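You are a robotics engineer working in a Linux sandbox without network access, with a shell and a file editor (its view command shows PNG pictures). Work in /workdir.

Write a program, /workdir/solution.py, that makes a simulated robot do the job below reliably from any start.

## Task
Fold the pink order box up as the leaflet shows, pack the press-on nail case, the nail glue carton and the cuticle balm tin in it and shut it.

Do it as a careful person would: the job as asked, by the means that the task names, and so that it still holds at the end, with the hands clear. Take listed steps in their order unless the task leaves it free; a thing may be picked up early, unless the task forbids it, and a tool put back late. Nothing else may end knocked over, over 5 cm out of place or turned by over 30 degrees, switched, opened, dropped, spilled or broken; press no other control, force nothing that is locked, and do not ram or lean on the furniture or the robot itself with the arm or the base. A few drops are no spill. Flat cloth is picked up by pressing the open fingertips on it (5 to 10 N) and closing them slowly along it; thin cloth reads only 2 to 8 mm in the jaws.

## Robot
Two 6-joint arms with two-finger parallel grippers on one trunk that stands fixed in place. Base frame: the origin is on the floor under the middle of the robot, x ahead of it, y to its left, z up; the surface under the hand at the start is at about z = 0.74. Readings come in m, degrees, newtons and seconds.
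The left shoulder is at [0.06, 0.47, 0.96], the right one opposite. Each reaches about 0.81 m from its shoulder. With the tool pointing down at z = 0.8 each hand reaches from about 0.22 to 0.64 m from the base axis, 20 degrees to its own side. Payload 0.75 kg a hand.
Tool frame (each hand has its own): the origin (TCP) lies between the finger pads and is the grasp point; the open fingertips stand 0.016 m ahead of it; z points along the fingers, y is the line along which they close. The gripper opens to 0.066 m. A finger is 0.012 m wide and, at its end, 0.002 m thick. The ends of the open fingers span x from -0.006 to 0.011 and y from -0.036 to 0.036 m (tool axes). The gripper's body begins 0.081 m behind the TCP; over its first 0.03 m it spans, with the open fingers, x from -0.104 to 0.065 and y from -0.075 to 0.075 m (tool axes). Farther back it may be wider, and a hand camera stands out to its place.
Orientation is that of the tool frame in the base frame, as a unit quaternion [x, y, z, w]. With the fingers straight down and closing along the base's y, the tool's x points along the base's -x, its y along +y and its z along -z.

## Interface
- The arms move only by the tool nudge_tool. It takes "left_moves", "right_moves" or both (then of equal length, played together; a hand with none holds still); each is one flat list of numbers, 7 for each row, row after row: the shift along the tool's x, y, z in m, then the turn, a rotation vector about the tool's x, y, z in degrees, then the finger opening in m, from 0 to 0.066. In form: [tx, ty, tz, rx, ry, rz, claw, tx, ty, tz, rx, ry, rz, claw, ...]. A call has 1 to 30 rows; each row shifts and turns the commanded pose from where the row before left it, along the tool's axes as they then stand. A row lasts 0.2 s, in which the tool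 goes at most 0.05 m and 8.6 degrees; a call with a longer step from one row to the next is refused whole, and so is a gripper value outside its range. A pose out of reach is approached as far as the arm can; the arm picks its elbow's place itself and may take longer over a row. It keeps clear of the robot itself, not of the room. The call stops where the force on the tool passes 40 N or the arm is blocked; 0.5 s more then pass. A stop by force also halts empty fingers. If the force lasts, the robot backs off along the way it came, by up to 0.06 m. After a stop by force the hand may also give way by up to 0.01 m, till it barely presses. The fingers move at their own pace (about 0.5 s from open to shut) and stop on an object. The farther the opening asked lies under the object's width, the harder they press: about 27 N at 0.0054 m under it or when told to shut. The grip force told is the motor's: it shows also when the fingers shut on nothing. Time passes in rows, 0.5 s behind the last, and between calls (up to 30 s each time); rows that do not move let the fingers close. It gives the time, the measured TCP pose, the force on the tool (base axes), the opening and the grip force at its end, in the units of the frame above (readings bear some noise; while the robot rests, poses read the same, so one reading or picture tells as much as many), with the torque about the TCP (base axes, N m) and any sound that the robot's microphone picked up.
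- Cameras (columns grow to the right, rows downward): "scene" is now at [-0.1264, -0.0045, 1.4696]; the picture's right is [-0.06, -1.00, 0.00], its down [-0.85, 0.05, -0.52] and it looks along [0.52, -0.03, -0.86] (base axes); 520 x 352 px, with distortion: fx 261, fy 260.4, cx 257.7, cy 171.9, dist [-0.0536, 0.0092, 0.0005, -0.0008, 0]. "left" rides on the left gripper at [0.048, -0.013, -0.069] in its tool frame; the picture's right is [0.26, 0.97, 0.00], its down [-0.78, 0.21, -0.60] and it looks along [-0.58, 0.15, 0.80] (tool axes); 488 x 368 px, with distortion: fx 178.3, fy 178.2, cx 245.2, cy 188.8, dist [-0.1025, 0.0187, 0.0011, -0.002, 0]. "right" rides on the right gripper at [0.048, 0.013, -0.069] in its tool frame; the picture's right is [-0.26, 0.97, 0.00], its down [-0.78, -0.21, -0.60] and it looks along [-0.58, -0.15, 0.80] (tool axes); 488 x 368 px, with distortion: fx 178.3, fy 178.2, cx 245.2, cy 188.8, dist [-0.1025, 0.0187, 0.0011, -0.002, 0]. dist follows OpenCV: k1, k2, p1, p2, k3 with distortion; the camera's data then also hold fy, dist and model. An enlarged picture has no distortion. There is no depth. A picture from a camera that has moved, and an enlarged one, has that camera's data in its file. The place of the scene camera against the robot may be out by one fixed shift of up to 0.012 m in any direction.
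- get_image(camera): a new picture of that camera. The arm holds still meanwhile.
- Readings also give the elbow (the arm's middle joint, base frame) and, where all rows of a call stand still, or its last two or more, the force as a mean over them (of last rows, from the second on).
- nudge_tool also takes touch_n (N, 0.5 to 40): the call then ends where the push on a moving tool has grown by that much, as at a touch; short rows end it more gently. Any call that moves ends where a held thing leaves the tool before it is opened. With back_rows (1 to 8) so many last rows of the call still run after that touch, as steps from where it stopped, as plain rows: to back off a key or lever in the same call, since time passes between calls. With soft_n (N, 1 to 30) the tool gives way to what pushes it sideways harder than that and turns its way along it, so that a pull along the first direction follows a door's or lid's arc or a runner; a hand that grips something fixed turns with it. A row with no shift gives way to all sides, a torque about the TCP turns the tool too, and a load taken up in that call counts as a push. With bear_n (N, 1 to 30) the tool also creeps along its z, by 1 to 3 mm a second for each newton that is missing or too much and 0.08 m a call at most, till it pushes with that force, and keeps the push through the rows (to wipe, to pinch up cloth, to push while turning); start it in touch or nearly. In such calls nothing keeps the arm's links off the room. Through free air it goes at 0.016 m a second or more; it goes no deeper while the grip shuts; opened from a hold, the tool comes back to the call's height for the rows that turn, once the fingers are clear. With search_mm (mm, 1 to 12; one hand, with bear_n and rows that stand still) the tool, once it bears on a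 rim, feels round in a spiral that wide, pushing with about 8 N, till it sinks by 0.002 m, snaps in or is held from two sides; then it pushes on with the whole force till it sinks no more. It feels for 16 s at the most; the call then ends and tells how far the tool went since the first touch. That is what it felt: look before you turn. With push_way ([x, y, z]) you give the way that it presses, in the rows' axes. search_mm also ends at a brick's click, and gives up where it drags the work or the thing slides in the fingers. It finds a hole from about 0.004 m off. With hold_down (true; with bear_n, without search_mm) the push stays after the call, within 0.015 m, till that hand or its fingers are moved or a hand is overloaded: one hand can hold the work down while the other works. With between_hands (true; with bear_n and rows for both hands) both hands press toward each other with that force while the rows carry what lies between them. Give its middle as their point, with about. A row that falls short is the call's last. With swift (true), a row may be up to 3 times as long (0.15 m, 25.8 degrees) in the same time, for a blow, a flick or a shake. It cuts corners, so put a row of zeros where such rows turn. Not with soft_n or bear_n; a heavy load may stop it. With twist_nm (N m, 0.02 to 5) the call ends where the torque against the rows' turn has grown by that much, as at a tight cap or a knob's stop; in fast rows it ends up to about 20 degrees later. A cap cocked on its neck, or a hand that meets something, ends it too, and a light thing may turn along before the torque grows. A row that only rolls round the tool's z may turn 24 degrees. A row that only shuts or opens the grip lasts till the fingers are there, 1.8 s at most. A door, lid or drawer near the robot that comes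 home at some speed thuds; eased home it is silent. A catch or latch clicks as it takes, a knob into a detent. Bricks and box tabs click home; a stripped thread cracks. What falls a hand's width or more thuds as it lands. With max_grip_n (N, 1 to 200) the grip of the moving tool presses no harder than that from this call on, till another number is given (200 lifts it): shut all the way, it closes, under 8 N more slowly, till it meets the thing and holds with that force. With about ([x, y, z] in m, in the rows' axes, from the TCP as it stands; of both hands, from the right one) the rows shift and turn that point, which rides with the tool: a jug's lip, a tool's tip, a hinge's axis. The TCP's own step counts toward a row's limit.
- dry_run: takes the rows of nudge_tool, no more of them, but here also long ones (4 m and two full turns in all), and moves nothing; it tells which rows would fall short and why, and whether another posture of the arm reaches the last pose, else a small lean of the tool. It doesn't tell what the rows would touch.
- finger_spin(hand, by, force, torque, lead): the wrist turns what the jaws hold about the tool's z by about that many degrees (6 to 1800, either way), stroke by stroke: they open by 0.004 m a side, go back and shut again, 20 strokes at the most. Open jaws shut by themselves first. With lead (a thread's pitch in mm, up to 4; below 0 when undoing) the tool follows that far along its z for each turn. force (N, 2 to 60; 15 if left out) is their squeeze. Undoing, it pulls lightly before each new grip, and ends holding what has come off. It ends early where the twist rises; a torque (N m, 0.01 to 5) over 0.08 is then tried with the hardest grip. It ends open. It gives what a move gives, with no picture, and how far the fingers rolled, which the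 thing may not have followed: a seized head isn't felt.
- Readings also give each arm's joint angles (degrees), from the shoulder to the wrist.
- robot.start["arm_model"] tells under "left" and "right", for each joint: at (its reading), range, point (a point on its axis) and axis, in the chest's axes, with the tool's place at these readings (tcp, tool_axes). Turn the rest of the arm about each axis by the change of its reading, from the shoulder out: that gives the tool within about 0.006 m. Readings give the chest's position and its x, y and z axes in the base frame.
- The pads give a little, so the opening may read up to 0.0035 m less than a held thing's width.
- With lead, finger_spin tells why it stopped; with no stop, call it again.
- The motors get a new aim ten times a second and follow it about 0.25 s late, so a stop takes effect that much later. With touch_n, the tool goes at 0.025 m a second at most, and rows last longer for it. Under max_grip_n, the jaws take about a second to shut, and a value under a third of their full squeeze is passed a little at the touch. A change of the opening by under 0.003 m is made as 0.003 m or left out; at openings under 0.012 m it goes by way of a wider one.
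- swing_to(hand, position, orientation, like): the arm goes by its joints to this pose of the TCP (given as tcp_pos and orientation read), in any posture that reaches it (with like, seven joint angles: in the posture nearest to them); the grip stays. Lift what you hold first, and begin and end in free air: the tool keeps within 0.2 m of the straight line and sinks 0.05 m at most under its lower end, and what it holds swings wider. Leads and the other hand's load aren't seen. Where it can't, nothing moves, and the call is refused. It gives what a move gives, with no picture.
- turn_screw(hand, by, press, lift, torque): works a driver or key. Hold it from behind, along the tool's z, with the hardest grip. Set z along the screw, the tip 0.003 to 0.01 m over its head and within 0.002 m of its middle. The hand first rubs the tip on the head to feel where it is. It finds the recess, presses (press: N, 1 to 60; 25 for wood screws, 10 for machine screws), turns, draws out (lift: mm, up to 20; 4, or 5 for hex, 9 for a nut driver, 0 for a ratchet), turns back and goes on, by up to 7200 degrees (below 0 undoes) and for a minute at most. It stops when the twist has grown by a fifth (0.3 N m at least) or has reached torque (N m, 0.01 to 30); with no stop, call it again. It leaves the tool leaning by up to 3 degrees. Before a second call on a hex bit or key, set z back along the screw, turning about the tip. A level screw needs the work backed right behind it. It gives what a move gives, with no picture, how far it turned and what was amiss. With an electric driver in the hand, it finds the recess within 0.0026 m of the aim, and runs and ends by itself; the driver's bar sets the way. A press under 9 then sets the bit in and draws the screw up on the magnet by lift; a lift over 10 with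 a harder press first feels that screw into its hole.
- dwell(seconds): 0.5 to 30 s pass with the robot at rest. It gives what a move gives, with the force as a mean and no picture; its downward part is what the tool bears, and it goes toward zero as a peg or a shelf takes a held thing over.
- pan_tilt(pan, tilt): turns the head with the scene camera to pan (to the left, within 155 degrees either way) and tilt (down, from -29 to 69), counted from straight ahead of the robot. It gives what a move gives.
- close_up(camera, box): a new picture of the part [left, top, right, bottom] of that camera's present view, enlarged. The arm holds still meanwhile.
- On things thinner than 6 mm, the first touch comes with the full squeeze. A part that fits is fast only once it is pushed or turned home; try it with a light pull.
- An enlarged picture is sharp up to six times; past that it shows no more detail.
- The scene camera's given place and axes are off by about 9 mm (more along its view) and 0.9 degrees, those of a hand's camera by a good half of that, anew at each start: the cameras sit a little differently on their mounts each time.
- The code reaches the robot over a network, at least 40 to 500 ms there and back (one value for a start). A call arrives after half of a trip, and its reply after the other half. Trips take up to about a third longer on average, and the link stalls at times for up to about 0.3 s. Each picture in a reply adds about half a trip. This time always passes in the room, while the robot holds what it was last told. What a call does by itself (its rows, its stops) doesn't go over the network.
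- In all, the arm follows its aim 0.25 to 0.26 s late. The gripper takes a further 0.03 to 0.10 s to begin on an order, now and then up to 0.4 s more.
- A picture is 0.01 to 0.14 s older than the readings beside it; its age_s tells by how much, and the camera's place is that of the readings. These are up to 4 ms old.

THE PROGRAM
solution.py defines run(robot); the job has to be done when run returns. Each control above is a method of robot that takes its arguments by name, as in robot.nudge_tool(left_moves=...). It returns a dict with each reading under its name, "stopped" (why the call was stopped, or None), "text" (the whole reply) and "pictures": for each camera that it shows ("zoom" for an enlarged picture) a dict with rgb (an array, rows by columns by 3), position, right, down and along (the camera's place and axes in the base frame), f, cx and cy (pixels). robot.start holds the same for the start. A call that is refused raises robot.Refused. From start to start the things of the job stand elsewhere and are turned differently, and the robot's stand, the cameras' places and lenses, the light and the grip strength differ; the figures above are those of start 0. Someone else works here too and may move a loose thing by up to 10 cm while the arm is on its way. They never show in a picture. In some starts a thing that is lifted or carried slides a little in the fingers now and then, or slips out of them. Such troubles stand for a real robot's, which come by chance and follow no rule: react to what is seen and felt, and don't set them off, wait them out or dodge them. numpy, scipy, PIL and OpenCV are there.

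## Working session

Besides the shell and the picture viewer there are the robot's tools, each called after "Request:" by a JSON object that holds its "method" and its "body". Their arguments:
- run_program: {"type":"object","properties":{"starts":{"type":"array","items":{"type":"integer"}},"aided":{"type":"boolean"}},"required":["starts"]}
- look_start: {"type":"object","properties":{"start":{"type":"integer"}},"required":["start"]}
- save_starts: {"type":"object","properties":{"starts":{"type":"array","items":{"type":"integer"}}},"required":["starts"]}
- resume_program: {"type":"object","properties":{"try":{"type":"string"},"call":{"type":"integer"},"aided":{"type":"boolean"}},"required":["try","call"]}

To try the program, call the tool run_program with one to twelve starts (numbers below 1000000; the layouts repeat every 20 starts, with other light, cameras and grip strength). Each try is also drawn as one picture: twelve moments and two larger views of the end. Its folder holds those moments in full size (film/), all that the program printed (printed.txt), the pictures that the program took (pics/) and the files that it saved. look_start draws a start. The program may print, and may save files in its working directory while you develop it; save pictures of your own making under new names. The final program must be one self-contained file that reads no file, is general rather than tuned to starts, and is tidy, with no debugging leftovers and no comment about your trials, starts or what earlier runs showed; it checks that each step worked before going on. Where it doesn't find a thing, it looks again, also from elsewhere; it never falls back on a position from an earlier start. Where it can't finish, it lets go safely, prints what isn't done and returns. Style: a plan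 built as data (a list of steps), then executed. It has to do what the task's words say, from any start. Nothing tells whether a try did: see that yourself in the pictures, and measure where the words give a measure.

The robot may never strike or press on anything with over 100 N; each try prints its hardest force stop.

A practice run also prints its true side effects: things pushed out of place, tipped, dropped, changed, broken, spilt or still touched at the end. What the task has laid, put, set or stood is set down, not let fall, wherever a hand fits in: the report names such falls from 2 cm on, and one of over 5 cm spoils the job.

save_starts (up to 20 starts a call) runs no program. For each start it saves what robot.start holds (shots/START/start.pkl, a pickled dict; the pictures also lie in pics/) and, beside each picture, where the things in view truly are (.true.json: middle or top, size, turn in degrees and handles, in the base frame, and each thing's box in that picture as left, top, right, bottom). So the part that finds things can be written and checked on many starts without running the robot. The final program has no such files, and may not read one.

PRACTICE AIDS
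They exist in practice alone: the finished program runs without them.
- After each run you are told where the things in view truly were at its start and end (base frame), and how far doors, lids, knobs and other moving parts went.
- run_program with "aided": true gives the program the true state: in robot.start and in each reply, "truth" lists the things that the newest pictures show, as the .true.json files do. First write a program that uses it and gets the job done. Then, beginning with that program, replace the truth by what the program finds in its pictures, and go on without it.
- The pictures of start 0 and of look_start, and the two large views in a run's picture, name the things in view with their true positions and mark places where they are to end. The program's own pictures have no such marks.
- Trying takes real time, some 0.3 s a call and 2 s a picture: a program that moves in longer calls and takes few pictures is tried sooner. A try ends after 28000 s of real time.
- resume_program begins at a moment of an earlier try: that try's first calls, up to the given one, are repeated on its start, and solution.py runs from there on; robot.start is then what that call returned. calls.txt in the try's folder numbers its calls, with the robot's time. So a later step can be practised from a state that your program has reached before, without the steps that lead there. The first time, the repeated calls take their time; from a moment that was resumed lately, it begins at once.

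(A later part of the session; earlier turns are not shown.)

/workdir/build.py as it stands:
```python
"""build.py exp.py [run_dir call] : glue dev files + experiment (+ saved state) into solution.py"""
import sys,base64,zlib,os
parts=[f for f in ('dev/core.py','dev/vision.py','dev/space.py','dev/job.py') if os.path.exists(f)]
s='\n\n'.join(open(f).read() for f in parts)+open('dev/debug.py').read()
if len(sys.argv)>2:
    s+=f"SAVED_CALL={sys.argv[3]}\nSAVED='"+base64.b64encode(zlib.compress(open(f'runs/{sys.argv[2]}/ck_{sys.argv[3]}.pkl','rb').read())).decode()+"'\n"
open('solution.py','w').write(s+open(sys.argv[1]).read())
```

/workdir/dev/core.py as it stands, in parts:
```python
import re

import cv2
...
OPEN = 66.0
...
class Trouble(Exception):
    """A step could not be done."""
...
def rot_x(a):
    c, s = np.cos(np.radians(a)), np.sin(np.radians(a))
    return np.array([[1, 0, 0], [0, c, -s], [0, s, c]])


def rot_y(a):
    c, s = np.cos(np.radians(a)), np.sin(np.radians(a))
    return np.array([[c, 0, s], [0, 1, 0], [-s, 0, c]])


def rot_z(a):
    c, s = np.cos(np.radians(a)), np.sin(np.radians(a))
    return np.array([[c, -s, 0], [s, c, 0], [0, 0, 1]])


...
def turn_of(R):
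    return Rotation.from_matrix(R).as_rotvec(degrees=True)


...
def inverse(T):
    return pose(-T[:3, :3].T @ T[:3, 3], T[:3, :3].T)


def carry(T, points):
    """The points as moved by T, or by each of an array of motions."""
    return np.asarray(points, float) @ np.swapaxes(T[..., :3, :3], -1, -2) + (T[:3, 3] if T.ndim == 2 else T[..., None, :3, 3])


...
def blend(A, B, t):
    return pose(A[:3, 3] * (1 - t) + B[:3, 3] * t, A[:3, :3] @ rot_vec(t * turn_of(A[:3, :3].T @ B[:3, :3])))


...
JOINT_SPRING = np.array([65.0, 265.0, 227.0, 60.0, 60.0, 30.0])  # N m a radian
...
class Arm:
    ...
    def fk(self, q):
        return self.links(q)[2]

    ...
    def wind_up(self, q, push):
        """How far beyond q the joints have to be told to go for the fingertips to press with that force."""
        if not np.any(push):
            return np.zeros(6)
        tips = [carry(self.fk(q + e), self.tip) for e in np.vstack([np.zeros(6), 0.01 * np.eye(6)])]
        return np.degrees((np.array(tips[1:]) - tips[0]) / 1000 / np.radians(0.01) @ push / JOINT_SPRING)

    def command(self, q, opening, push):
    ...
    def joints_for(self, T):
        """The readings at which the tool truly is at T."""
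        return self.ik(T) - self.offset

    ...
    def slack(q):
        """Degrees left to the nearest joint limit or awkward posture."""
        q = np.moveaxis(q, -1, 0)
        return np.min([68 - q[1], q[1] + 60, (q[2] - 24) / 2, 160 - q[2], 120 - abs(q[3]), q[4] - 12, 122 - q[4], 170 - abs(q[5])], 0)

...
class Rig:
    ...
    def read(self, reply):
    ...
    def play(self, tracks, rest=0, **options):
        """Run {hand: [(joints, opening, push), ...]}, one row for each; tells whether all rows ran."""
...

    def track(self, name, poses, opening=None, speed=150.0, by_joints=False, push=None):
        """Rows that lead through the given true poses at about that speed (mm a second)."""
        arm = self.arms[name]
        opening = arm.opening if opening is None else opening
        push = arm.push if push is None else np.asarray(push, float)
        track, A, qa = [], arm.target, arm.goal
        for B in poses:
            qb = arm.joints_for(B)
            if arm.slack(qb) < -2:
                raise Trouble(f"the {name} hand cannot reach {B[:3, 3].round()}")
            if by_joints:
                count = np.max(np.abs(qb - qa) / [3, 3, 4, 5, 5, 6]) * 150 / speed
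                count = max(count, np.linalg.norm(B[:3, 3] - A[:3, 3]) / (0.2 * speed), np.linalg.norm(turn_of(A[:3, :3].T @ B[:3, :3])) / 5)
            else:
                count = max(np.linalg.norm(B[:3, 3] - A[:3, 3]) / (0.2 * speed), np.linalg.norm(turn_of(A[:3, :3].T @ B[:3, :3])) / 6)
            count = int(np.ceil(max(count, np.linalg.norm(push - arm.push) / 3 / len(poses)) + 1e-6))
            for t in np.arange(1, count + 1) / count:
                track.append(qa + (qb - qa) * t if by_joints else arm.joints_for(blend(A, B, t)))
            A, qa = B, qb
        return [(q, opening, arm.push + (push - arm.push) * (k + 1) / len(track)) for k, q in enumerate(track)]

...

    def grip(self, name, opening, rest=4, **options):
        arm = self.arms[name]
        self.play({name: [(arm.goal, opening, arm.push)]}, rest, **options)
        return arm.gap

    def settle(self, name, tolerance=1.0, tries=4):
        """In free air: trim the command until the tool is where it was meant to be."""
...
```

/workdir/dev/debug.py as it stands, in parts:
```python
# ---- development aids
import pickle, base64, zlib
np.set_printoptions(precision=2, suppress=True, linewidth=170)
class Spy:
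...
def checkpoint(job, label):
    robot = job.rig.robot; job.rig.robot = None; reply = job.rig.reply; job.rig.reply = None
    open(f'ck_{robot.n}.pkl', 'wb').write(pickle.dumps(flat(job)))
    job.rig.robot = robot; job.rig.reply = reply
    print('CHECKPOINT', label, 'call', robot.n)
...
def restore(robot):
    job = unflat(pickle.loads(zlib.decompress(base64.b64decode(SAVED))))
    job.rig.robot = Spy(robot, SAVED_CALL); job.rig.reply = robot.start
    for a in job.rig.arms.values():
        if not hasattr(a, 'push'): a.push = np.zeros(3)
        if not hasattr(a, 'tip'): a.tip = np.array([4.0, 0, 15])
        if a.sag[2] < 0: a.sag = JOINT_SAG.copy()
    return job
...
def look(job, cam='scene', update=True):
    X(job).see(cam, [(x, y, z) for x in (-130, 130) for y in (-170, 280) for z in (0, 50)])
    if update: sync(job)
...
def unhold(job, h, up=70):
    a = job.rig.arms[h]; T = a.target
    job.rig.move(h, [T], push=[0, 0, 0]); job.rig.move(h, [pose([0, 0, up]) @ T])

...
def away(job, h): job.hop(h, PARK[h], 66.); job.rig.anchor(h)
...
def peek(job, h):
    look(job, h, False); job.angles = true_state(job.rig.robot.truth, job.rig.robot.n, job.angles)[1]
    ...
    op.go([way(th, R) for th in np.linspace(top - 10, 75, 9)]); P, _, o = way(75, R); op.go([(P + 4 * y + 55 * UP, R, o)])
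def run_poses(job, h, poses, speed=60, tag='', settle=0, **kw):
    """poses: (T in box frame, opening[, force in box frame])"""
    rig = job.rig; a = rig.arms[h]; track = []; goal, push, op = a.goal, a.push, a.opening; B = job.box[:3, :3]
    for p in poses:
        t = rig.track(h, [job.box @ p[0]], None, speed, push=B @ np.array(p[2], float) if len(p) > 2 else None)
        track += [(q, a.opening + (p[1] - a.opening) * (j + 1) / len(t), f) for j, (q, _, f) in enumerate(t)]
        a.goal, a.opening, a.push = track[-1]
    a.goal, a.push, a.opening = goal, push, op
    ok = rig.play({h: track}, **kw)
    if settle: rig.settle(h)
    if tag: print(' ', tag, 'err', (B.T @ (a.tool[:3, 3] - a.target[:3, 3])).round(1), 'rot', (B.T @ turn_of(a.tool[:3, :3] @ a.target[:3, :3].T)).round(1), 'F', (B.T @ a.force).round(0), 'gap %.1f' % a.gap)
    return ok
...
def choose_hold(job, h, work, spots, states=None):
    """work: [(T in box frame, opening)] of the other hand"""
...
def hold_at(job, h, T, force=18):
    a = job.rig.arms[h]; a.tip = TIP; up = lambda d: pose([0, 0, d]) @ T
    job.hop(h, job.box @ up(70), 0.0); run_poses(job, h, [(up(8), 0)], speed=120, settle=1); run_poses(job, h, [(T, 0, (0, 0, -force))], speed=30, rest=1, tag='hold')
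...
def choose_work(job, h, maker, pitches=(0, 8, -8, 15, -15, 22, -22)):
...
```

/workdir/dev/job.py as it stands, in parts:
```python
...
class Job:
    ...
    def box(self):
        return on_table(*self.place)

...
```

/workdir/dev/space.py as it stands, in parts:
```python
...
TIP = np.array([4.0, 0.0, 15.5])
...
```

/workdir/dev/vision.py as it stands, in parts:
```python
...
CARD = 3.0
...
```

```bash
cd /workdir
cat > dev/moves.py <<'EOF'
# ---------------------------------------------------------------- a hand at work

UP = np.array([0.0, 0.0, 1.0])
HOLD_FORCE = 18.0


def cos(a):
    return np.cos(np.radians(a))


def sin(a):
    return np.sin(np.radians(a))


def jaws(heading, roll=0.0, pitch=0.0):
    """Fingers down, closing along the heading; roll lifts the finger on the heading's side."""
    return rot_z(heading) @ rot_y(-roll) @ rot_x(pitch) @ np.array([[0, 1, 0], [1, 0, 0], [0, 0, -1.0]])


def rear_tip(R, opening, flip):
    """In the tool's axes: the lowest point of the tip of the finger that is not on the heading's side."""
    return np.array([4 - np.clip(R[2, 0] * 100, -5, 5), (opening / 2 + 0.6) * (1 if flip else -1), 15.5])


def tool_pose(point, R, opening, flip):
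    R = R @ rot_z(180 * flip)
    return pose(point - R @ rear_tip(R, opening, flip), R)


class Hand:
    """An arm that works on the box. A waypoint is (fingertip, jaws, opening[, push]), all in the box's axes."""

    def __init__(self, job, name, flip, holder=None):
        self.job, self.rig, self.name, self.arm, self.flip, self.holder = job, job.rig, name, job.rig.arms[name], flip, holder

    def pose(self, waypoint):
        return self.job.box @ tool_pose(*waypoint[:3], self.flip)

    @property
    def tip(self):
        T = inverse(self.job.box) @ self.arm.tool
        return carry(T, rear_tip(T, self.arm.gap, self.flip))

    def hop(self, waypoint):
        self.job.hop(self.name, self.pose(waypoint), waypoint[2])

    def go(self, waypoints, speed=60.0, rest=0, extra=np.zeros(3), settle=False):
        """Through the waypoints; the holding hand meanwhile takes up half of the sideways push."""
        axes, arm = self.job.box[:3, :3], self.arm
        arm.tip = rear_tip(np.eye(3), waypoints[0][2], self.flip)
        pushes = [axes @ w[3] if len(w) > 3 else np.zeros(3) for w in waypoints]
        track = self.rig.track(self.name, [(self.pose(w), w[2], push + axes @ extra) for w, push in zip(waypoints, pushes)], speed)
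        tracks = {self.name: track}
        if self.holder:
            other = self.rig.arms[self.holder]
            goal = other.brace - 0.5 * pushes[-1] * [1, 1, 0]
            tracks[self.holder] = [(other.goal, other.opening, other.push + (goal - other.push) * (k + 1) / len(track)) for k in range(len(track))]
        if not self.rig.play(tracks, rest):
            raise Trouble(f"the {self.name} hand was stopped")
        if settle:
            self.rig.settle(self.name)

    def follow(self, waypoints, chunk=2, most=14.0):
        """Along the waypoints against a load: the push is raised until the fingertip keeps up."""
        extra, done, waits = 0.0, 1, 0
        self.go(waypoints[:1], rest=1)
        while True:
            last = min(done + chunk, len(waypoints)) - 1
            way = waypoints[last][0] - waypoints[last - 1][0]
            way /= np.linalg.norm(way)
            self.go(waypoints[min(done, last):last + 1], extra=extra * way)
            lag = (waypoints[last][0] - self.tip) @ way
            if DEBUG: print('      ', last, 'lag %.1f' % lag, 'extra %.1f' % extra, 'off', (self.tip - waypoints[last][0]).round(1), 'grip', self.rig.reply[self.name + '_grasp_force'], 'F %.0f' % np.linalg.norm(self.arm.force))
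            if np.linalg.norm(waypoints[last][0] - self.tip) > 20 or waits > 5:
                raise Trouble(f"the {self.name} finger slipped or stuck")
            extra = np.clip(extra + 0.7 * lag / self.arm.give(self.job.box[:3, :3] @ way), -6, most)
            ended = last == len(waypoints) - 1
            if lag > (1 if ended else 5) and waits < 4:
                waits, done, chunk_was = waits + 1, last, chunk
                done = last + 1 - chunk if False else last
                waypoints = waypoints[:last + 1] + [waypoints[last]] * 0 + waypoints[last + 1:]
                done = last + 1 - chunk
                continue
            if ended:
                return
            done, waits = last + 1, 0
EOF
python3 - <<'EOF'
s=open('/workdir/dev/moves.py').read()
a=s.index('    def follow(')
s=s[:a]+'''    def follow(self, waypoints, most=14.0):
        """Along the waypoints against a load: the push is raised until the fingertip keeps up."""
        extra = 0.0
        self.go(waypoints[:1], rest=1)
        for before, waypoint in zip(waypoints, waypoints[1:]):
            way = (waypoint[0] - before[0]) / np.linalg.norm(waypoint[0] - before[0])
            for _ in range(4):
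                self.go([waypoint], speed=30, extra=extra * way)
                miss = waypoint[0] - self.tip
                if DEBUG: print('      ', waypoint[0].round(), 'lag %.1f' % (miss @ way), 'extra %.1f' % extra, 'off', -miss.round(1), 'grip', self.rig.reply[self.name + '_grasp_force'], 'F %.0f' % np.linalg.norm(self.arm.force))
                if np.linalg.norm(miss) > 20:
                    raise Trouble(f"the {self.name} finger slipped or stuck")
                extra = np.clip(extra + 0.7 * (miss @ way) / self.arm.give(self.job.box[:3, :3] @ way), -6, most)
                if miss @ way < (1 if waypoint is waypoints[-1] else 4):
                    break


class Crease:
    """A panel that lies flat, seen in the plane across its crease."""

    def __init__(self, at, heading, length, stiffness):
        self.heading, self.length, self.stiffness = heading, length, stiffness
        self.out, self.at = rot_z(heading)[:, 0], np.array([*at, CARD / 2])

    def along(self, angle):
        return self.out * cos(angle) + UP * sin(angle)

    def across(self, angle):
        return self.along(angle + 90)

    def torque(self, angle):
        return self.stiffness * min(angle, 8.4 + 0.4 * angle)

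    def jaws(self, pitch, roll=2.4):
        return jaws(self.heading + 180, roll, pitch)

    def beside(self, pitch, height=0.0):
        """The finger on the table, just outside the edge."""
        return self.at + (self.length + 7) * self.out + (height - 1.3) * UP, self.jaws(pitch), OPEN

    def on_edge(self, pitch, angle, squeeze):
        point = self.at + (self.length + 0.6) * self.along(angle) - 1.2 * self.across(angle)
        return point, self.jaws(pitch), 58.0, self.torque(angle) / self.length * self.across(angle) - squeeze * self.along(0.8 * angle)

    def behind(self, pitch, angle, overlap=10.0):
        """The finger outside the panel, reaching that far below its edge."""
        roll = np.interp(angle, [20, 70], [2.4, 10])
        lean = min(roll + 5.7, 90 - angle)
        edge = self.at + self.length * self.along(angle) - 2 * self.across(angle)
        point = edge - min(overlap, (edge[2] - 1.5) / max(cos(lean), 0.1)) * self.along(90 - lean)
        lever = np.interp(angle, [60, 85], [self.length, self.length - overlap])
        push = self.torque(angle) / lever * self.across(angle) - np.interp(angle, [30, 60], [4, 1]) * self.along(angle)
        return point, self.jaws(pitch, roll), float(np.interp(angle, [45, 90], [58, 36])), push

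    def moved(self, by):
        other = copy.copy(self)
        other.at = self.at + by
        return other

    def lift(self, hand, pitch, top=42, squeeze=11.0):
        """Raise the edge by friction until the crease takes a set; returns the crease where it was felt to be."""
        hand.go([self.beside(pitch, 8)], settle=True)
        hand.go([(*self.beside(pitch), -6 * UP)], speed=30, rest=1)
        felt = self.moved((hand.tip - self.beside(pitch)[0])[2] * UP)
        point, R, opening, push = felt.on_edge(pitch, 0, squeeze)
        hand.go([(point, R, opening, push - 2 * UP)], speed=30, rest=3)
        felt = felt.moved(np.clip((hand.tip - point) @ self.out, -6, 6) * self.out)
        hand.follow([felt.on_edge(pitch, angle, squeeze) for angle in np.linspace(0, top, 7)])
        hand.go([felt.on_edge(pitch, share * top, 3) for share in (0.8, 0.6)] + [(felt.at + (self.length + 8) * self.along(0.45 * top), R, OPEN)])
        return felt

    def sweep(self, hand, pitch, first, top, wait):
        """Push the raised panel over to the top angle, keep it there and let it come back."""
        hand.go([self.beside(pitch, 2.5) if first < 22 else self.behind(pitch, first - 14)[:3]], settle=True)
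        hand.follow([self.behind(pitch, angle) for angle in np.linspace(first, top, int((top - first) / 10) + 2)])
        hand.rig.dwell(wait)
        if DEBUG: peek(hand.job, hand.name)
        back = [(*self.behind(pitch, angle)[:2], 36.0) for angle in np.arange(top - 10, 0.6 * top - 30, -10)]
        hand.go(back + [(back[-1][0] + 10 * self.out + 60 * UP, *back[-1][1:])])
'''
open('/workdir/dev/moves.py','w').write(s)
s=open('/workdir/dev/core.py').read()
s=s.replace('import re\n','import copy\nimport re\n')
s=s.replace('''        tips = [carry(self.fk(q + e), self.tip) for e in np.vstack([np.zeros(6), 0.01 * np.eye(6)])]
        return np.degrees((np.array(tips[1:]) - tips[0]) / 1000 / np.radians(0.01) @ push / JOINT_SPRING)
''','''        return np.degrees(self.levers(q) @ push / JOINT_SPRING)

    def levers(self, q):
        """Metres that the fingertip goes for a radian of each joint."""
        tips = [carry(self.fk(q + e), self.tip) for e in np.vstack([np.zeros(6), 0.01 * np.eye(6)])]
        return (np.array(tips[1:]) - tips[0]) / 1000 / np.radians(0.01)

    def give(self, way):
        """Millimetres that the fingertip yields that way for each newton."""
        return 1000 * np.sum((self.levers(self.goal) @ way) ** 2 / JOINT_SPRING)
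''')
a=s.index('    def track(self'); b=s.index('    def grip(self')
s=s[:a]+'''    def track(self, name, waypoints, speed=150.0, by_joints=False):
        """Rows that lead through the waypoints (true pose, opening, push) at about that speed (mm a second)."""
        arm = self.arms[name]
        track, A, (qa, opening, push) = [], arm.target, (arm.goal, arm.opening, arm.push)
        for B, new_opening, new_push in waypoints:
            qb = arm.joints_for(B)
            if arm.slack(qb) < -2:
                raise Trouble(f"the {name} hand cannot reach {B[:3, 3].round()}")
            needs = [np.linalg.norm(B[:3, 3] - A[:3, 3]) / (0.2 * speed), np.linalg.norm(turn_of(A[:3, :3].T @ B[:3, :3])) / (5 if by_joints else 6),
                     np.linalg.norm(new_push - push) / 3, by_joints * np.max(np.abs(qb - qa) / [3, 3, 4, 5, 5, 6]) * 150 / speed]
            count = int(np.ceil(max(needs) + 1e-6))
            for t in np.arange(1, count + 1) / count:
                q = qa + (qb - qa) * t if by_joints else arm.joints_for(blend(A, B, t))
                track.append((q, opening + (new_opening - opening) * t, push + (new_push - push) * t))
            A, qa, opening, push = B, qb, new_opening, new_push
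        return track

    def move(self, name, poses, opening=None, speed=150.0, by_joints=False, push=None, rest=0, **options):
        arm = self.arms[name]
        arm.opening = arm.opening if opening is None else opening
        push = arm.push if push is None else np.asarray(push, float)
        return self.play({name: self.track(name, [(T, arm.opening, push) for T in poses], speed, by_joints)}, rest, **options)

    def dwell(self, seconds):
        while seconds >= 0.5:
            self.read(self.robot.dwell(seconds=min(seconds, 30)))
            seconds -= 30

'''+s[b:]
open('/workdir/dev/core.py','w').write(s)
s=open('/workdir/dev/debug.py').read()
a=s.index('def run_poses('); b=s.index('    if settle: rig.settle(h)\n    if tag: print')
s=s[:a]+'''def run_poses(job, h, poses, speed=60, tag='', settle=0, **kw):
    rig = job.rig; a = rig.arms[h]; B = job.box[:3, :3]
    ok = rig.play({h: rig.track(h, [(job.box @ p[0], p[1], B @ np.array(p[2], float) if len(p) > 2 else a.push) for p in poses], speed)}, **kw)
'''+s[b:]
s=s.replace("a = job.rig.arms[h]; a.tip = TIP; up =","a = job.rig.arms[h]; a.brace = np.array([0,0,-force*1.]); a.tip = TIP; up =")
s=s.replace('import pickle, base64, zlib','import pickle, base64, zlib\nDEBUG = True')
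open('/workdir/dev/debug.py','w').write(s)
s=open('/workdir/build.py').read().replace("'dev/job.py')","'dev/job.py','dev/moves.py')"); open('/workdir/build.py','w').write(s)
EOF
cat >> dev/debug.py <<'EOF'
def fold2(job, h, name, c, top, wait, spots):
    g = 'left' if h == 'right' else 'right'
    p, f, W = choose_work(job, h, lambda p: [c.beside(p)] + [c.behind(p, th)[:3] for th in np.linspace(20, top, 7)])
    hold_at(job, g, choose_hold(job, g, W + [(pose([0, 0, 50]) @ T, o) for T, o in W[::3]], spots, [{name: a} for a in (0, 90, 120, top)])[0])
    hand = Hand(job, h, f, g); hand.hop(c.beside(p, 60)); felt = c
    try:
        if job.angles[name] < 12: felt = c.lift(hand, p); peek(job, h); print('felt', felt.at - c.at)
        felt.sweep(hand, p, job.angles[name], top, wait)
    except Trouble as e: print(e); peek(job, h); unhold(job, h)
    unhold(job, g); away(job, h); away(job, g); look(job)
EOF
cat > e.py <<'EOF'
def run(robot):
    job=restore(robot)
    fold2(job,'left','left wing',Crease((-77,188),180,38.6,5.3),155,20,[(x,y) for x in (20,50) for y in (175,200)])
    checkpoint(job,'lw')
    fold2(job,'right','right wing',Crease((77,188),0,38.6,5.3),160,10,[(x,y) for x in (-20,-45) for y in (175,200)])
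    checkpoint(job,'rw')
    fold2(job,'left','flap',Crease((0,236.5),90,38.4,7),165,30,[(x,y) for x in (-30,0,30) for y in (135,165)])
    checkpoint(job,'flap')
EOF
python3 build.py e.py 048_start5 473
```

```text
(no output)
```

Request:
{"method": "resume_program", "body": {"try": "048_start5", "call": 473, "aided": true}}

```text
start 5: the program ran to its end; ended at 1262 s after 116 calls; force stops 0; side effects: none; picture: runs/050_start5/film.png
truly, at the start (base frame, m): pink order box middle [0.327, -0.139, 0.741], turned -146.0 degrees; press-on nail case middle [0.509, -0.004, 0.756], turned -132.0 degrees; pink order box inside top [0.328, -0.14, 0.743], turned -146.0 degrees; nail glue carton middle [0.45, 0.05, 0.756], turned -132.0 degrees; cuticle balm tin middle [0.394, 0.1, 0.756], turned -132.0 degrees; pink order box left front ear middle [0.362, -0.003, 0.741], turned to -0.0 degrees (shut 90.0, open 0.0); order board middle [0.45, 0.05, 0.744], turned -132.0 degrees; pink order box back wall middle [0.378, -0.214, 0.741], turned to -0.0 degrees (shut 90.0, open 0.0); pink order box right side middle [0.24, -0.198, 0.741], turned to -0.0 degrees (shut 90.0, open 0.0); pink order box front wall middle [0.276, -0.064, 0.741], turned to -0.0 degrees (shut 90.0, open 0.0); pink order box inner wall middle [0.246, -0.02, 0.741], turned to 0.0 degrees (shut 90.0, open 0.0); pink order box left side middle [0.414, -0.08, 0.741], turned to -0.0 degrees (shut 90.0, open 0.0); pink order box wall top middle [0.261, -0.042, 0.741], turned to -0.0 degrees (shut 90.0, open 0.0); pink order box right back ear middle [0.29, -0.272, 0.741], turned to 0.0 degrees (shut 90.0, open 0.0); pink order box right front ear middle [0.188, -0.121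, 0.741], turned to -0.0 degrees (shut 90.0, open 0.0); pink order box left back ear middle [0.464, -0.154, 0.741], turned to 0.0 degrees (shut 90.0, open 0.0)
truly, at the end (base frame, m): pink order box middle [0.317, -0.305, 0.742], turned -19.0 degrees; press-on nail case middle [0.509, -0.004, 0.756], turned -132.0 degrees; pink order box inside top [0.317, -0.304, 0.743], turned -19.0 degrees; nail glue carton middle [0.45, 0.05, 0.756], turned -132.0 degrees; cuticle balm tin middle [0.394, 0.1, 0.756], turned -132.0 degrees; pink order box wall top middle [0.297, -0.366, 0.789], turned to 81.8 degrees (shut 90.0, open 0.0); pink order box inner wall middle [0.298, -0.362, 0.766], turned to 97.2 degrees (shut 90.0, open 0.0); pink order box front wall middle [0.295, -0.369, 0.765], turned to 89.4 degrees (shut 90.0, open 0.0); pink order box left front ear middle [0.247, -0.349, 0.766], turned to 89.6 degrees (shut 90.0, open 0.0); pink order box right side middle [0.394, -0.331, 0.765], turned to 91.0 degrees (shut 90.0, open 0.0); pink order box left side middle [0.239, -0.279, 0.765], turned to 88.8 degrees (shut 90.0, open 0.0); pink order box right back ear middle [0.389, -0.263, 0.765], turned to 89.9 degrees (shut 90.0, open 0.0); pink order box left back ear middle [0.285, -0.228, 0.766], turned to 90.1 degrees (shut 90.0, open 0.0); pink order box back wall middle [0.346, -0.22, 0.742], turned to -0.0 degrees (shut 90.0, open 0.0); pink order box right lid wing middle [0.443, -0.16, 0.759], turned to 103.2 degrees (shut 90.0, open 0.0); pink order box lid middle [0.373, -0.139, 0.741], turned to 0.0 degrees (shut 90.0, open 0.0)
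truly, parts that move: pink order box left front ear turns from 90 (shut) to 0 (open) degrees: -0 at the start, -0 to 89.6 on the way, 89.6 at the end; pink order box back wall turns from 90 (shut) to 0 (open) degrees: -0 at the start, -0.2 to -0 on the way, -0 at the end; pink order box right side turns from 90 (shut) to 0 (open) degrees: -0 at the start, -0 to 91 on the way, 91 at the end; pink order box front wall turns from 90 (shut) to 0 (open) degrees: -0 at the start, -0 to 89.5 on the way, 89.4 at the end; pink order box inner wall turns from 90 (shut) to 0 (open) degrees: 0 at the start, 0 to 97.3 on the way, 97.2 at the end; pink order box left side turns from 90 (shut) to 0 (open) degrees: -0 at the start, -0 to 88.8 on the way, 88.8 at the end; pink order box wall top turns from 90 (shut) to 0 (open) degrees: -0 at the start, -0 to 81.8 on the way, 81.8 at the end; pink order box right back ear turns from 90 (shut) to 0 (open) degrees: 0 at the start, 0 to 89.9 on the way, 89.9 at the end
4 -1.8] grip 3.4 F 7
       [104. 188.  19.] lag -0.0 extra 2.0 off [-1.1  1.1 -0.9] grip 2.5 F 6
       [ 99. 188.  23.] lag -2.3 extra 2.0 off [-3.2  1.5 -0.3] grip 2.2 F 6
       [ 94. 188.  26.] lag -4.5 extra 1.3 off [-6.3  2.2 -1.7] grip 1.7 F 6
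       [ 88. 188.  29.] lag -7.8 extra 0.2 off [-9.6  2.3 -3. ] grip 2.8 F 9
       [ 83. 188.  30.] lag -7.4 extra -1.6 off [-8.5  2.6 -3.8] grip 1.4 F 13
       [ 79. 188.  30.] lag -7.3 extra -3.1 off [-7.7  2.6 -4.4] grip 1.6 F 14
       [ 74. 188.  30.] lag -6.9 extra -4.5 off [-6.4  2.6 -5.8] grip 1.8 F 16
       [ 70. 188.  28.] lag -5.3 extra -5.8 off [-4.1  2.2 -5.4] grip 1.9 F 15
       [ 65. 188.  27.] lag -6.1 extra -6.0 off [-3.9  1.1 -6.3] grip 1.5 F 15
       [ 61. 188.  24.] lag -6.6 extra -6.0 off [-3.5  0.1 -6.6] grip 1.2 F 13
       [ 58. 188.  21.] lag -5.5 extra -6.0 off [-2.2 -0.4 -5.7] grip 1.2 F 10
       [ 55. 188.  17.] lag -5.9 extra -6.0 off [-2.  -1.1 -5.9] grip 0.8 F 7
       [ 53. 188.  13.] lag -5.7 extra -6.0 off [-1.3 -0.9 -5.7] grip 0.1 F 13
   SEE 543 right box [0.314, -0.306, 0.742] -18.0 tilt 0; right lid wing 172.0
   SEE 551 scene box [0.314, -0.308, 0.742] -18.0 tilt 0; right lid wing 103.2
   moved [-0.9 -3.8] -0.8 now [ 307.1 -307.   -18.4]
CHECKPOINT rw call 551
   work (22, 0) [ 1. 32.]
   hold ((30, 135), 120, 25, 210) slack,other,walls,plate,low [ 21.  17.  11. 124.  55.]
  hold err [ 0.  -0.4  2.3] rot [ 0.2 -0.1  0. ] F [ -6. -10.  28.] gap 0.0
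       [  0. 274.   6.] lag 4.1 extra 0.0 off [-1.9  0.2 -4.1] grip 8.0 F 13
       [  0. 274.   6.] lag 3.8 extra 1.4 off [-1.7  0.1 -3.8] grip 9.6 F 9
       [  0. 274.  11.] lag 6.3 extra 2.7 off [-1.8  0.7 -6.3] grip 9.2 F 12
       [  0. 274.  11.] lag 5.9 extra 4.7 off [-1.1  0.6 -5.9] grip 9.2 F 18
       [  0. 274.  11.] lag 4.3 extra 6.5 off [-1.   0.3 -4.3] grip 9.3 F 19
       [  0. 274.  11.] lag 3.1 extra 7.8 off [ 0.8 -0.1 -3.1] grip 10.8 F 11
       [  0. 272.  15.] lag 6.9 extra 8.8 off [ 1.   0.9 -6.9] grip 9.1 F 17
       [  0. 272.  15.] lag 3.9 extra 10.7 off [ 1.5  0.2 -4. ] grip 10.5 F 16
       [  0. 271.  20.] lag 4.8 extra 11.8 off [ 2.9  1.  -4.8] grip 11.2 F 16
       [  0. 271.  20.] lag -56.4 extra 13.0 off [-46.6 -82.4  26.6] grip 0.1 F 5
the left finger slipped or stuck
   SEE 579 left box [0.315, -0.308, 0.742] -19.0 tilt 0; lid flap 4.8
   SEE 589 scene box [0.317, -0.305, 0.742] -19.0 tilt 0; left front ear 89.6
   moved [1.8 2.9] -0.6 now [ 309.7 -304.8  -18.9]
CHECKPOINT flap call 589
```

```bash
cd /workdir && head -70 runs/050_start5/printed.txt
```

```text
   work (-22, 0) [10. 22.]
   hold ((50, 175), 160, 32, 150) slack,other,walls,plate,low [ 19.  30.  32. 197.  37.]
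  hold err [-0.1  0.2  2.9] rot [-0.1 -0.1  0.2] F [-2. -6. 30.] gap 0.0
       [-113.  188.    5.] lag 4.4 extra 0.0 off [ 0.   1.4 -4.4] grip 7.7 F 12
       [-113.  188.    5.] lag 3.8 extra 1.7 off [ 0.6  0.5 -3.8] grip 8.5 F 11
       [-112.  188.   10.] lag 6.9 extra 3.1 off [-0.   0.2 -7. ] grip 7.0 F 14
       [-112.  188.   10.] lag 5.9 extra 5.5 off [ 0.2  0.  -6. ] grip 7.4 F 17
       [-112.  188.   10.] lag 5.0 extra 7.5 off [ 0.7 -0.5 -5.2] grip 8.6 F 16
       [-112.  188.   10.] lag 3.9 extra 9.2 off [ 1.3 -1.6 -4.2] grip 7.5 F 14
       [-111.  188.   14.] lag 6.0 extra 10.5 off [ 1.  -3.1 -6.5] grip 8.6 F 16
       [-111.  188.   14.] lag 2.4 extra 12.3 off [ 2.6 -4.8 -3.3] grip 9.1 F 14
       [-109.  188.   19.] lag 2.8 extra 13.1 off [ 3.2 -5.6 -4.4] grip 9.3 F 17
   # 492 ['stopped in row 1 (left hand): the arm was blocked (hand on something outside); the commanded pose is now the measured one']
the left hand was stopped
   SEE 493 left box [0.316, -0.304, 0.742] -17.0 tilt 0; left lid wing 24.1; right back ear 89.9; left back ear 90.1; right side 91.0; left side 88.8; inner wall 97.3
   SEE 502 scene wall top 81.8; front wall 89.4
   moved [14.7 -2.3] 2.6 now [ 309.1 -303.7  -17.5]
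CHECKPOINT lw call 502
   work (0, 0) [ 21. 155.]
   hold ((-45, 200), 340, 38, 30) slack,other,walls,plate,low [15. 23. 16. 22. 28.]
  hold err [-0.   2.1  2.5] rot [ 0.6 -0.2  0.2] F [-10.  13.  27.] gap 0.0
       [118. 188.   5.] lag 3.8 extra 0.0 off [ 0.  -0.7 -3.8] grip 6.6 F 16
       [117. 188.  10.] lag 3.0 extra 2.0 off [ 0.  -0.9 -3. ] grip 6.7 F 22
       [116. 188.  14.] lag 2.4 extra 3.6 off [ 0.2 -1.4 -2.4] grip 7.1 F 20
       [114. 188.  19.] lag 0.1 extra 4.9 off [-0.4 -1.5 -0.2] grip 6.4 F 20
       [112. 188.  23.] lag -3.3 extra 4.9 off [-2.3 -1.4  2.5] grip 6.2 F 20
       [109. 188.  27.] lag -1.4 extra 3.4 off [-1.2 -1.7  0.8] grip 6.3 F 18
   SEE 522 right box [0.314, -0.305, 0.742] -18.0 tilt 0; right lid wing 19.5
felt [ 1.96  0.   -0.12]
       [112. 188.   8.] lag 2.6 extra 0.0 off [ 0.8  0.3 -2.5] grip 3.1 F 7
       [109. 188.  14.] lag 1.5 extra 1.4 off [ 0.1  0.4 -1.8] grip 3.4 F 7
       [104. 188.  19.] lag -0.0 extra 2.0 off [-1.1  1.1 -0.9] grip 2.5 F 6
       [ 99. 188.  23.] lag -2.3 extra 2.0 off [-3.2  1.5 -0.3] grip 2.2 F 6
       [ 94. 188.  26.] lag -4.5 extra 1.3 off [-6.3  2.2 -1.7] grip 1.7 F 6
       [ 88. 188.  29.] lag -7.8 extra 0.2 off [-9.6  2.3 -3. ] grip 2.8 F 9
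       [ 83. 188.  30.] lag -7.4 extra -1.6 off [-8.5  2.6 -3.8] grip 1.4 F 13
       [ 79. 188.  30.] lag -7.3 extra -3.1 off [-7.7  2.6 -4.4] grip 1.6 F 14
       [ 74. 188.  30.] lag -6.9 extra -4.5 off [-6.4  2.6 -5.8] grip 1.8 F 16
       [ 70. 188.  28.] lag -5.3 extra -5.8 off [-4.1  2.2 -5.4] grip 1.9 F 15
       [ 65. 188.  27.] lag -6.1 extra -6.0 off [-3.9  1.1 -6.3] grip 1.5 F 15
       [ 61. 188.  24.] lag -6.6 extra -6.0 off [-3.5  0.1 -6.6] grip 1.2 F 13
       [ 58. 188.  21.] lag -5.5 extra -6.0 off [-2.2 -0.4 -5.7] grip 1.2 F 10
       [ 55. 188.  17.] lag -5.9 extra -6.0 off [-2.  -1.1 -5.9] grip 0.8 F 7
       [ 53. 188.  13.] lag -5.7 extra -6.0 off [-1.3 -0.9 -5.7] grip 0.1 F 13
   SEE 543 right box [0.314, -0.306, 0.742] -18.0 tilt 0; right lid wing 172.0
   SEE 551 scene box [0.314, -0.308, 0.742] -18.0 tilt 0; right lid wing 103.2
   moved [-0.9 -3.8] -0.8 now [ 307.1 -307.   -18.4]
CHECKPOINT rw call 551
   work (22, 0) [ 1. 32.]
   hold ((30, 135), 120, 25, 210) slack,other,walls,plate,low [ 21.  17.  11. 124.  55.]
  hold err [ 0.  -0.4  2.3] rot [ 0.2 -0.1  0. ] F [ -6. -10.  28.] gap 0.0
       [  0. 274.   6.] lag 4.1 extra 0.0 off [-1.9  0.2 -4.1] grip 8.0 F 13
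       [  0. 274.   6.] lag 3.8 extra 1.4 off [-1.7  0.1 -3.8] grip 9.6 F 9
       [  0. 274.  11.] lag 6.3 extra 2.7 off [-1.8  0.7 -6.3] grip 9.2 F 12
       [  0. 274.  11.] lag 5.9 extra 4.7 off [-1.1  0.6 -5.9] grip 9.2 F 18
       [  0. 274.  11.] lag 4.3 extra 6.5 off [-1.   0.3 -4.3] grip 9.3 F 19
       [  0. 274.  11.] lag 3.1 extra 7.8 off [ 0.8 -0.1 -3.1] grip 10.8 F 11
       [  0. 272.  15.] lag 6.9 extra 8.8 off [ 1.   0.9 -6.9] grip 9.1 F 17
       [  0. 272.  15.] lag 3.9 extra 10.7 off [ 1.5  0.2 -4. ] grip 10.5 F 16
       [  0. 271.  20.] lag 4.8 extra 11.8 off [ 2.9  1.  -4.8] grip 11.2 F 16
       [  0. 271.  20.] lag -56.4 extra 13.0 off [-46.6 -82.4  26.6] grip 0.1 F 5
the left finger slipped or stuck
   SEE 579 left box [0.315, -0.308, 0.742] -19.0 tilt 0; lid flap 4.8
   SEE 589 scene box [0.317, -0.305, 0.742] -19.0 tilt 0; left front ear 89.6
   moved [1.8 2.9] -0.6 now [ 309.7 -304.8  -18.9]
CHECKPOINT flap call 589
```

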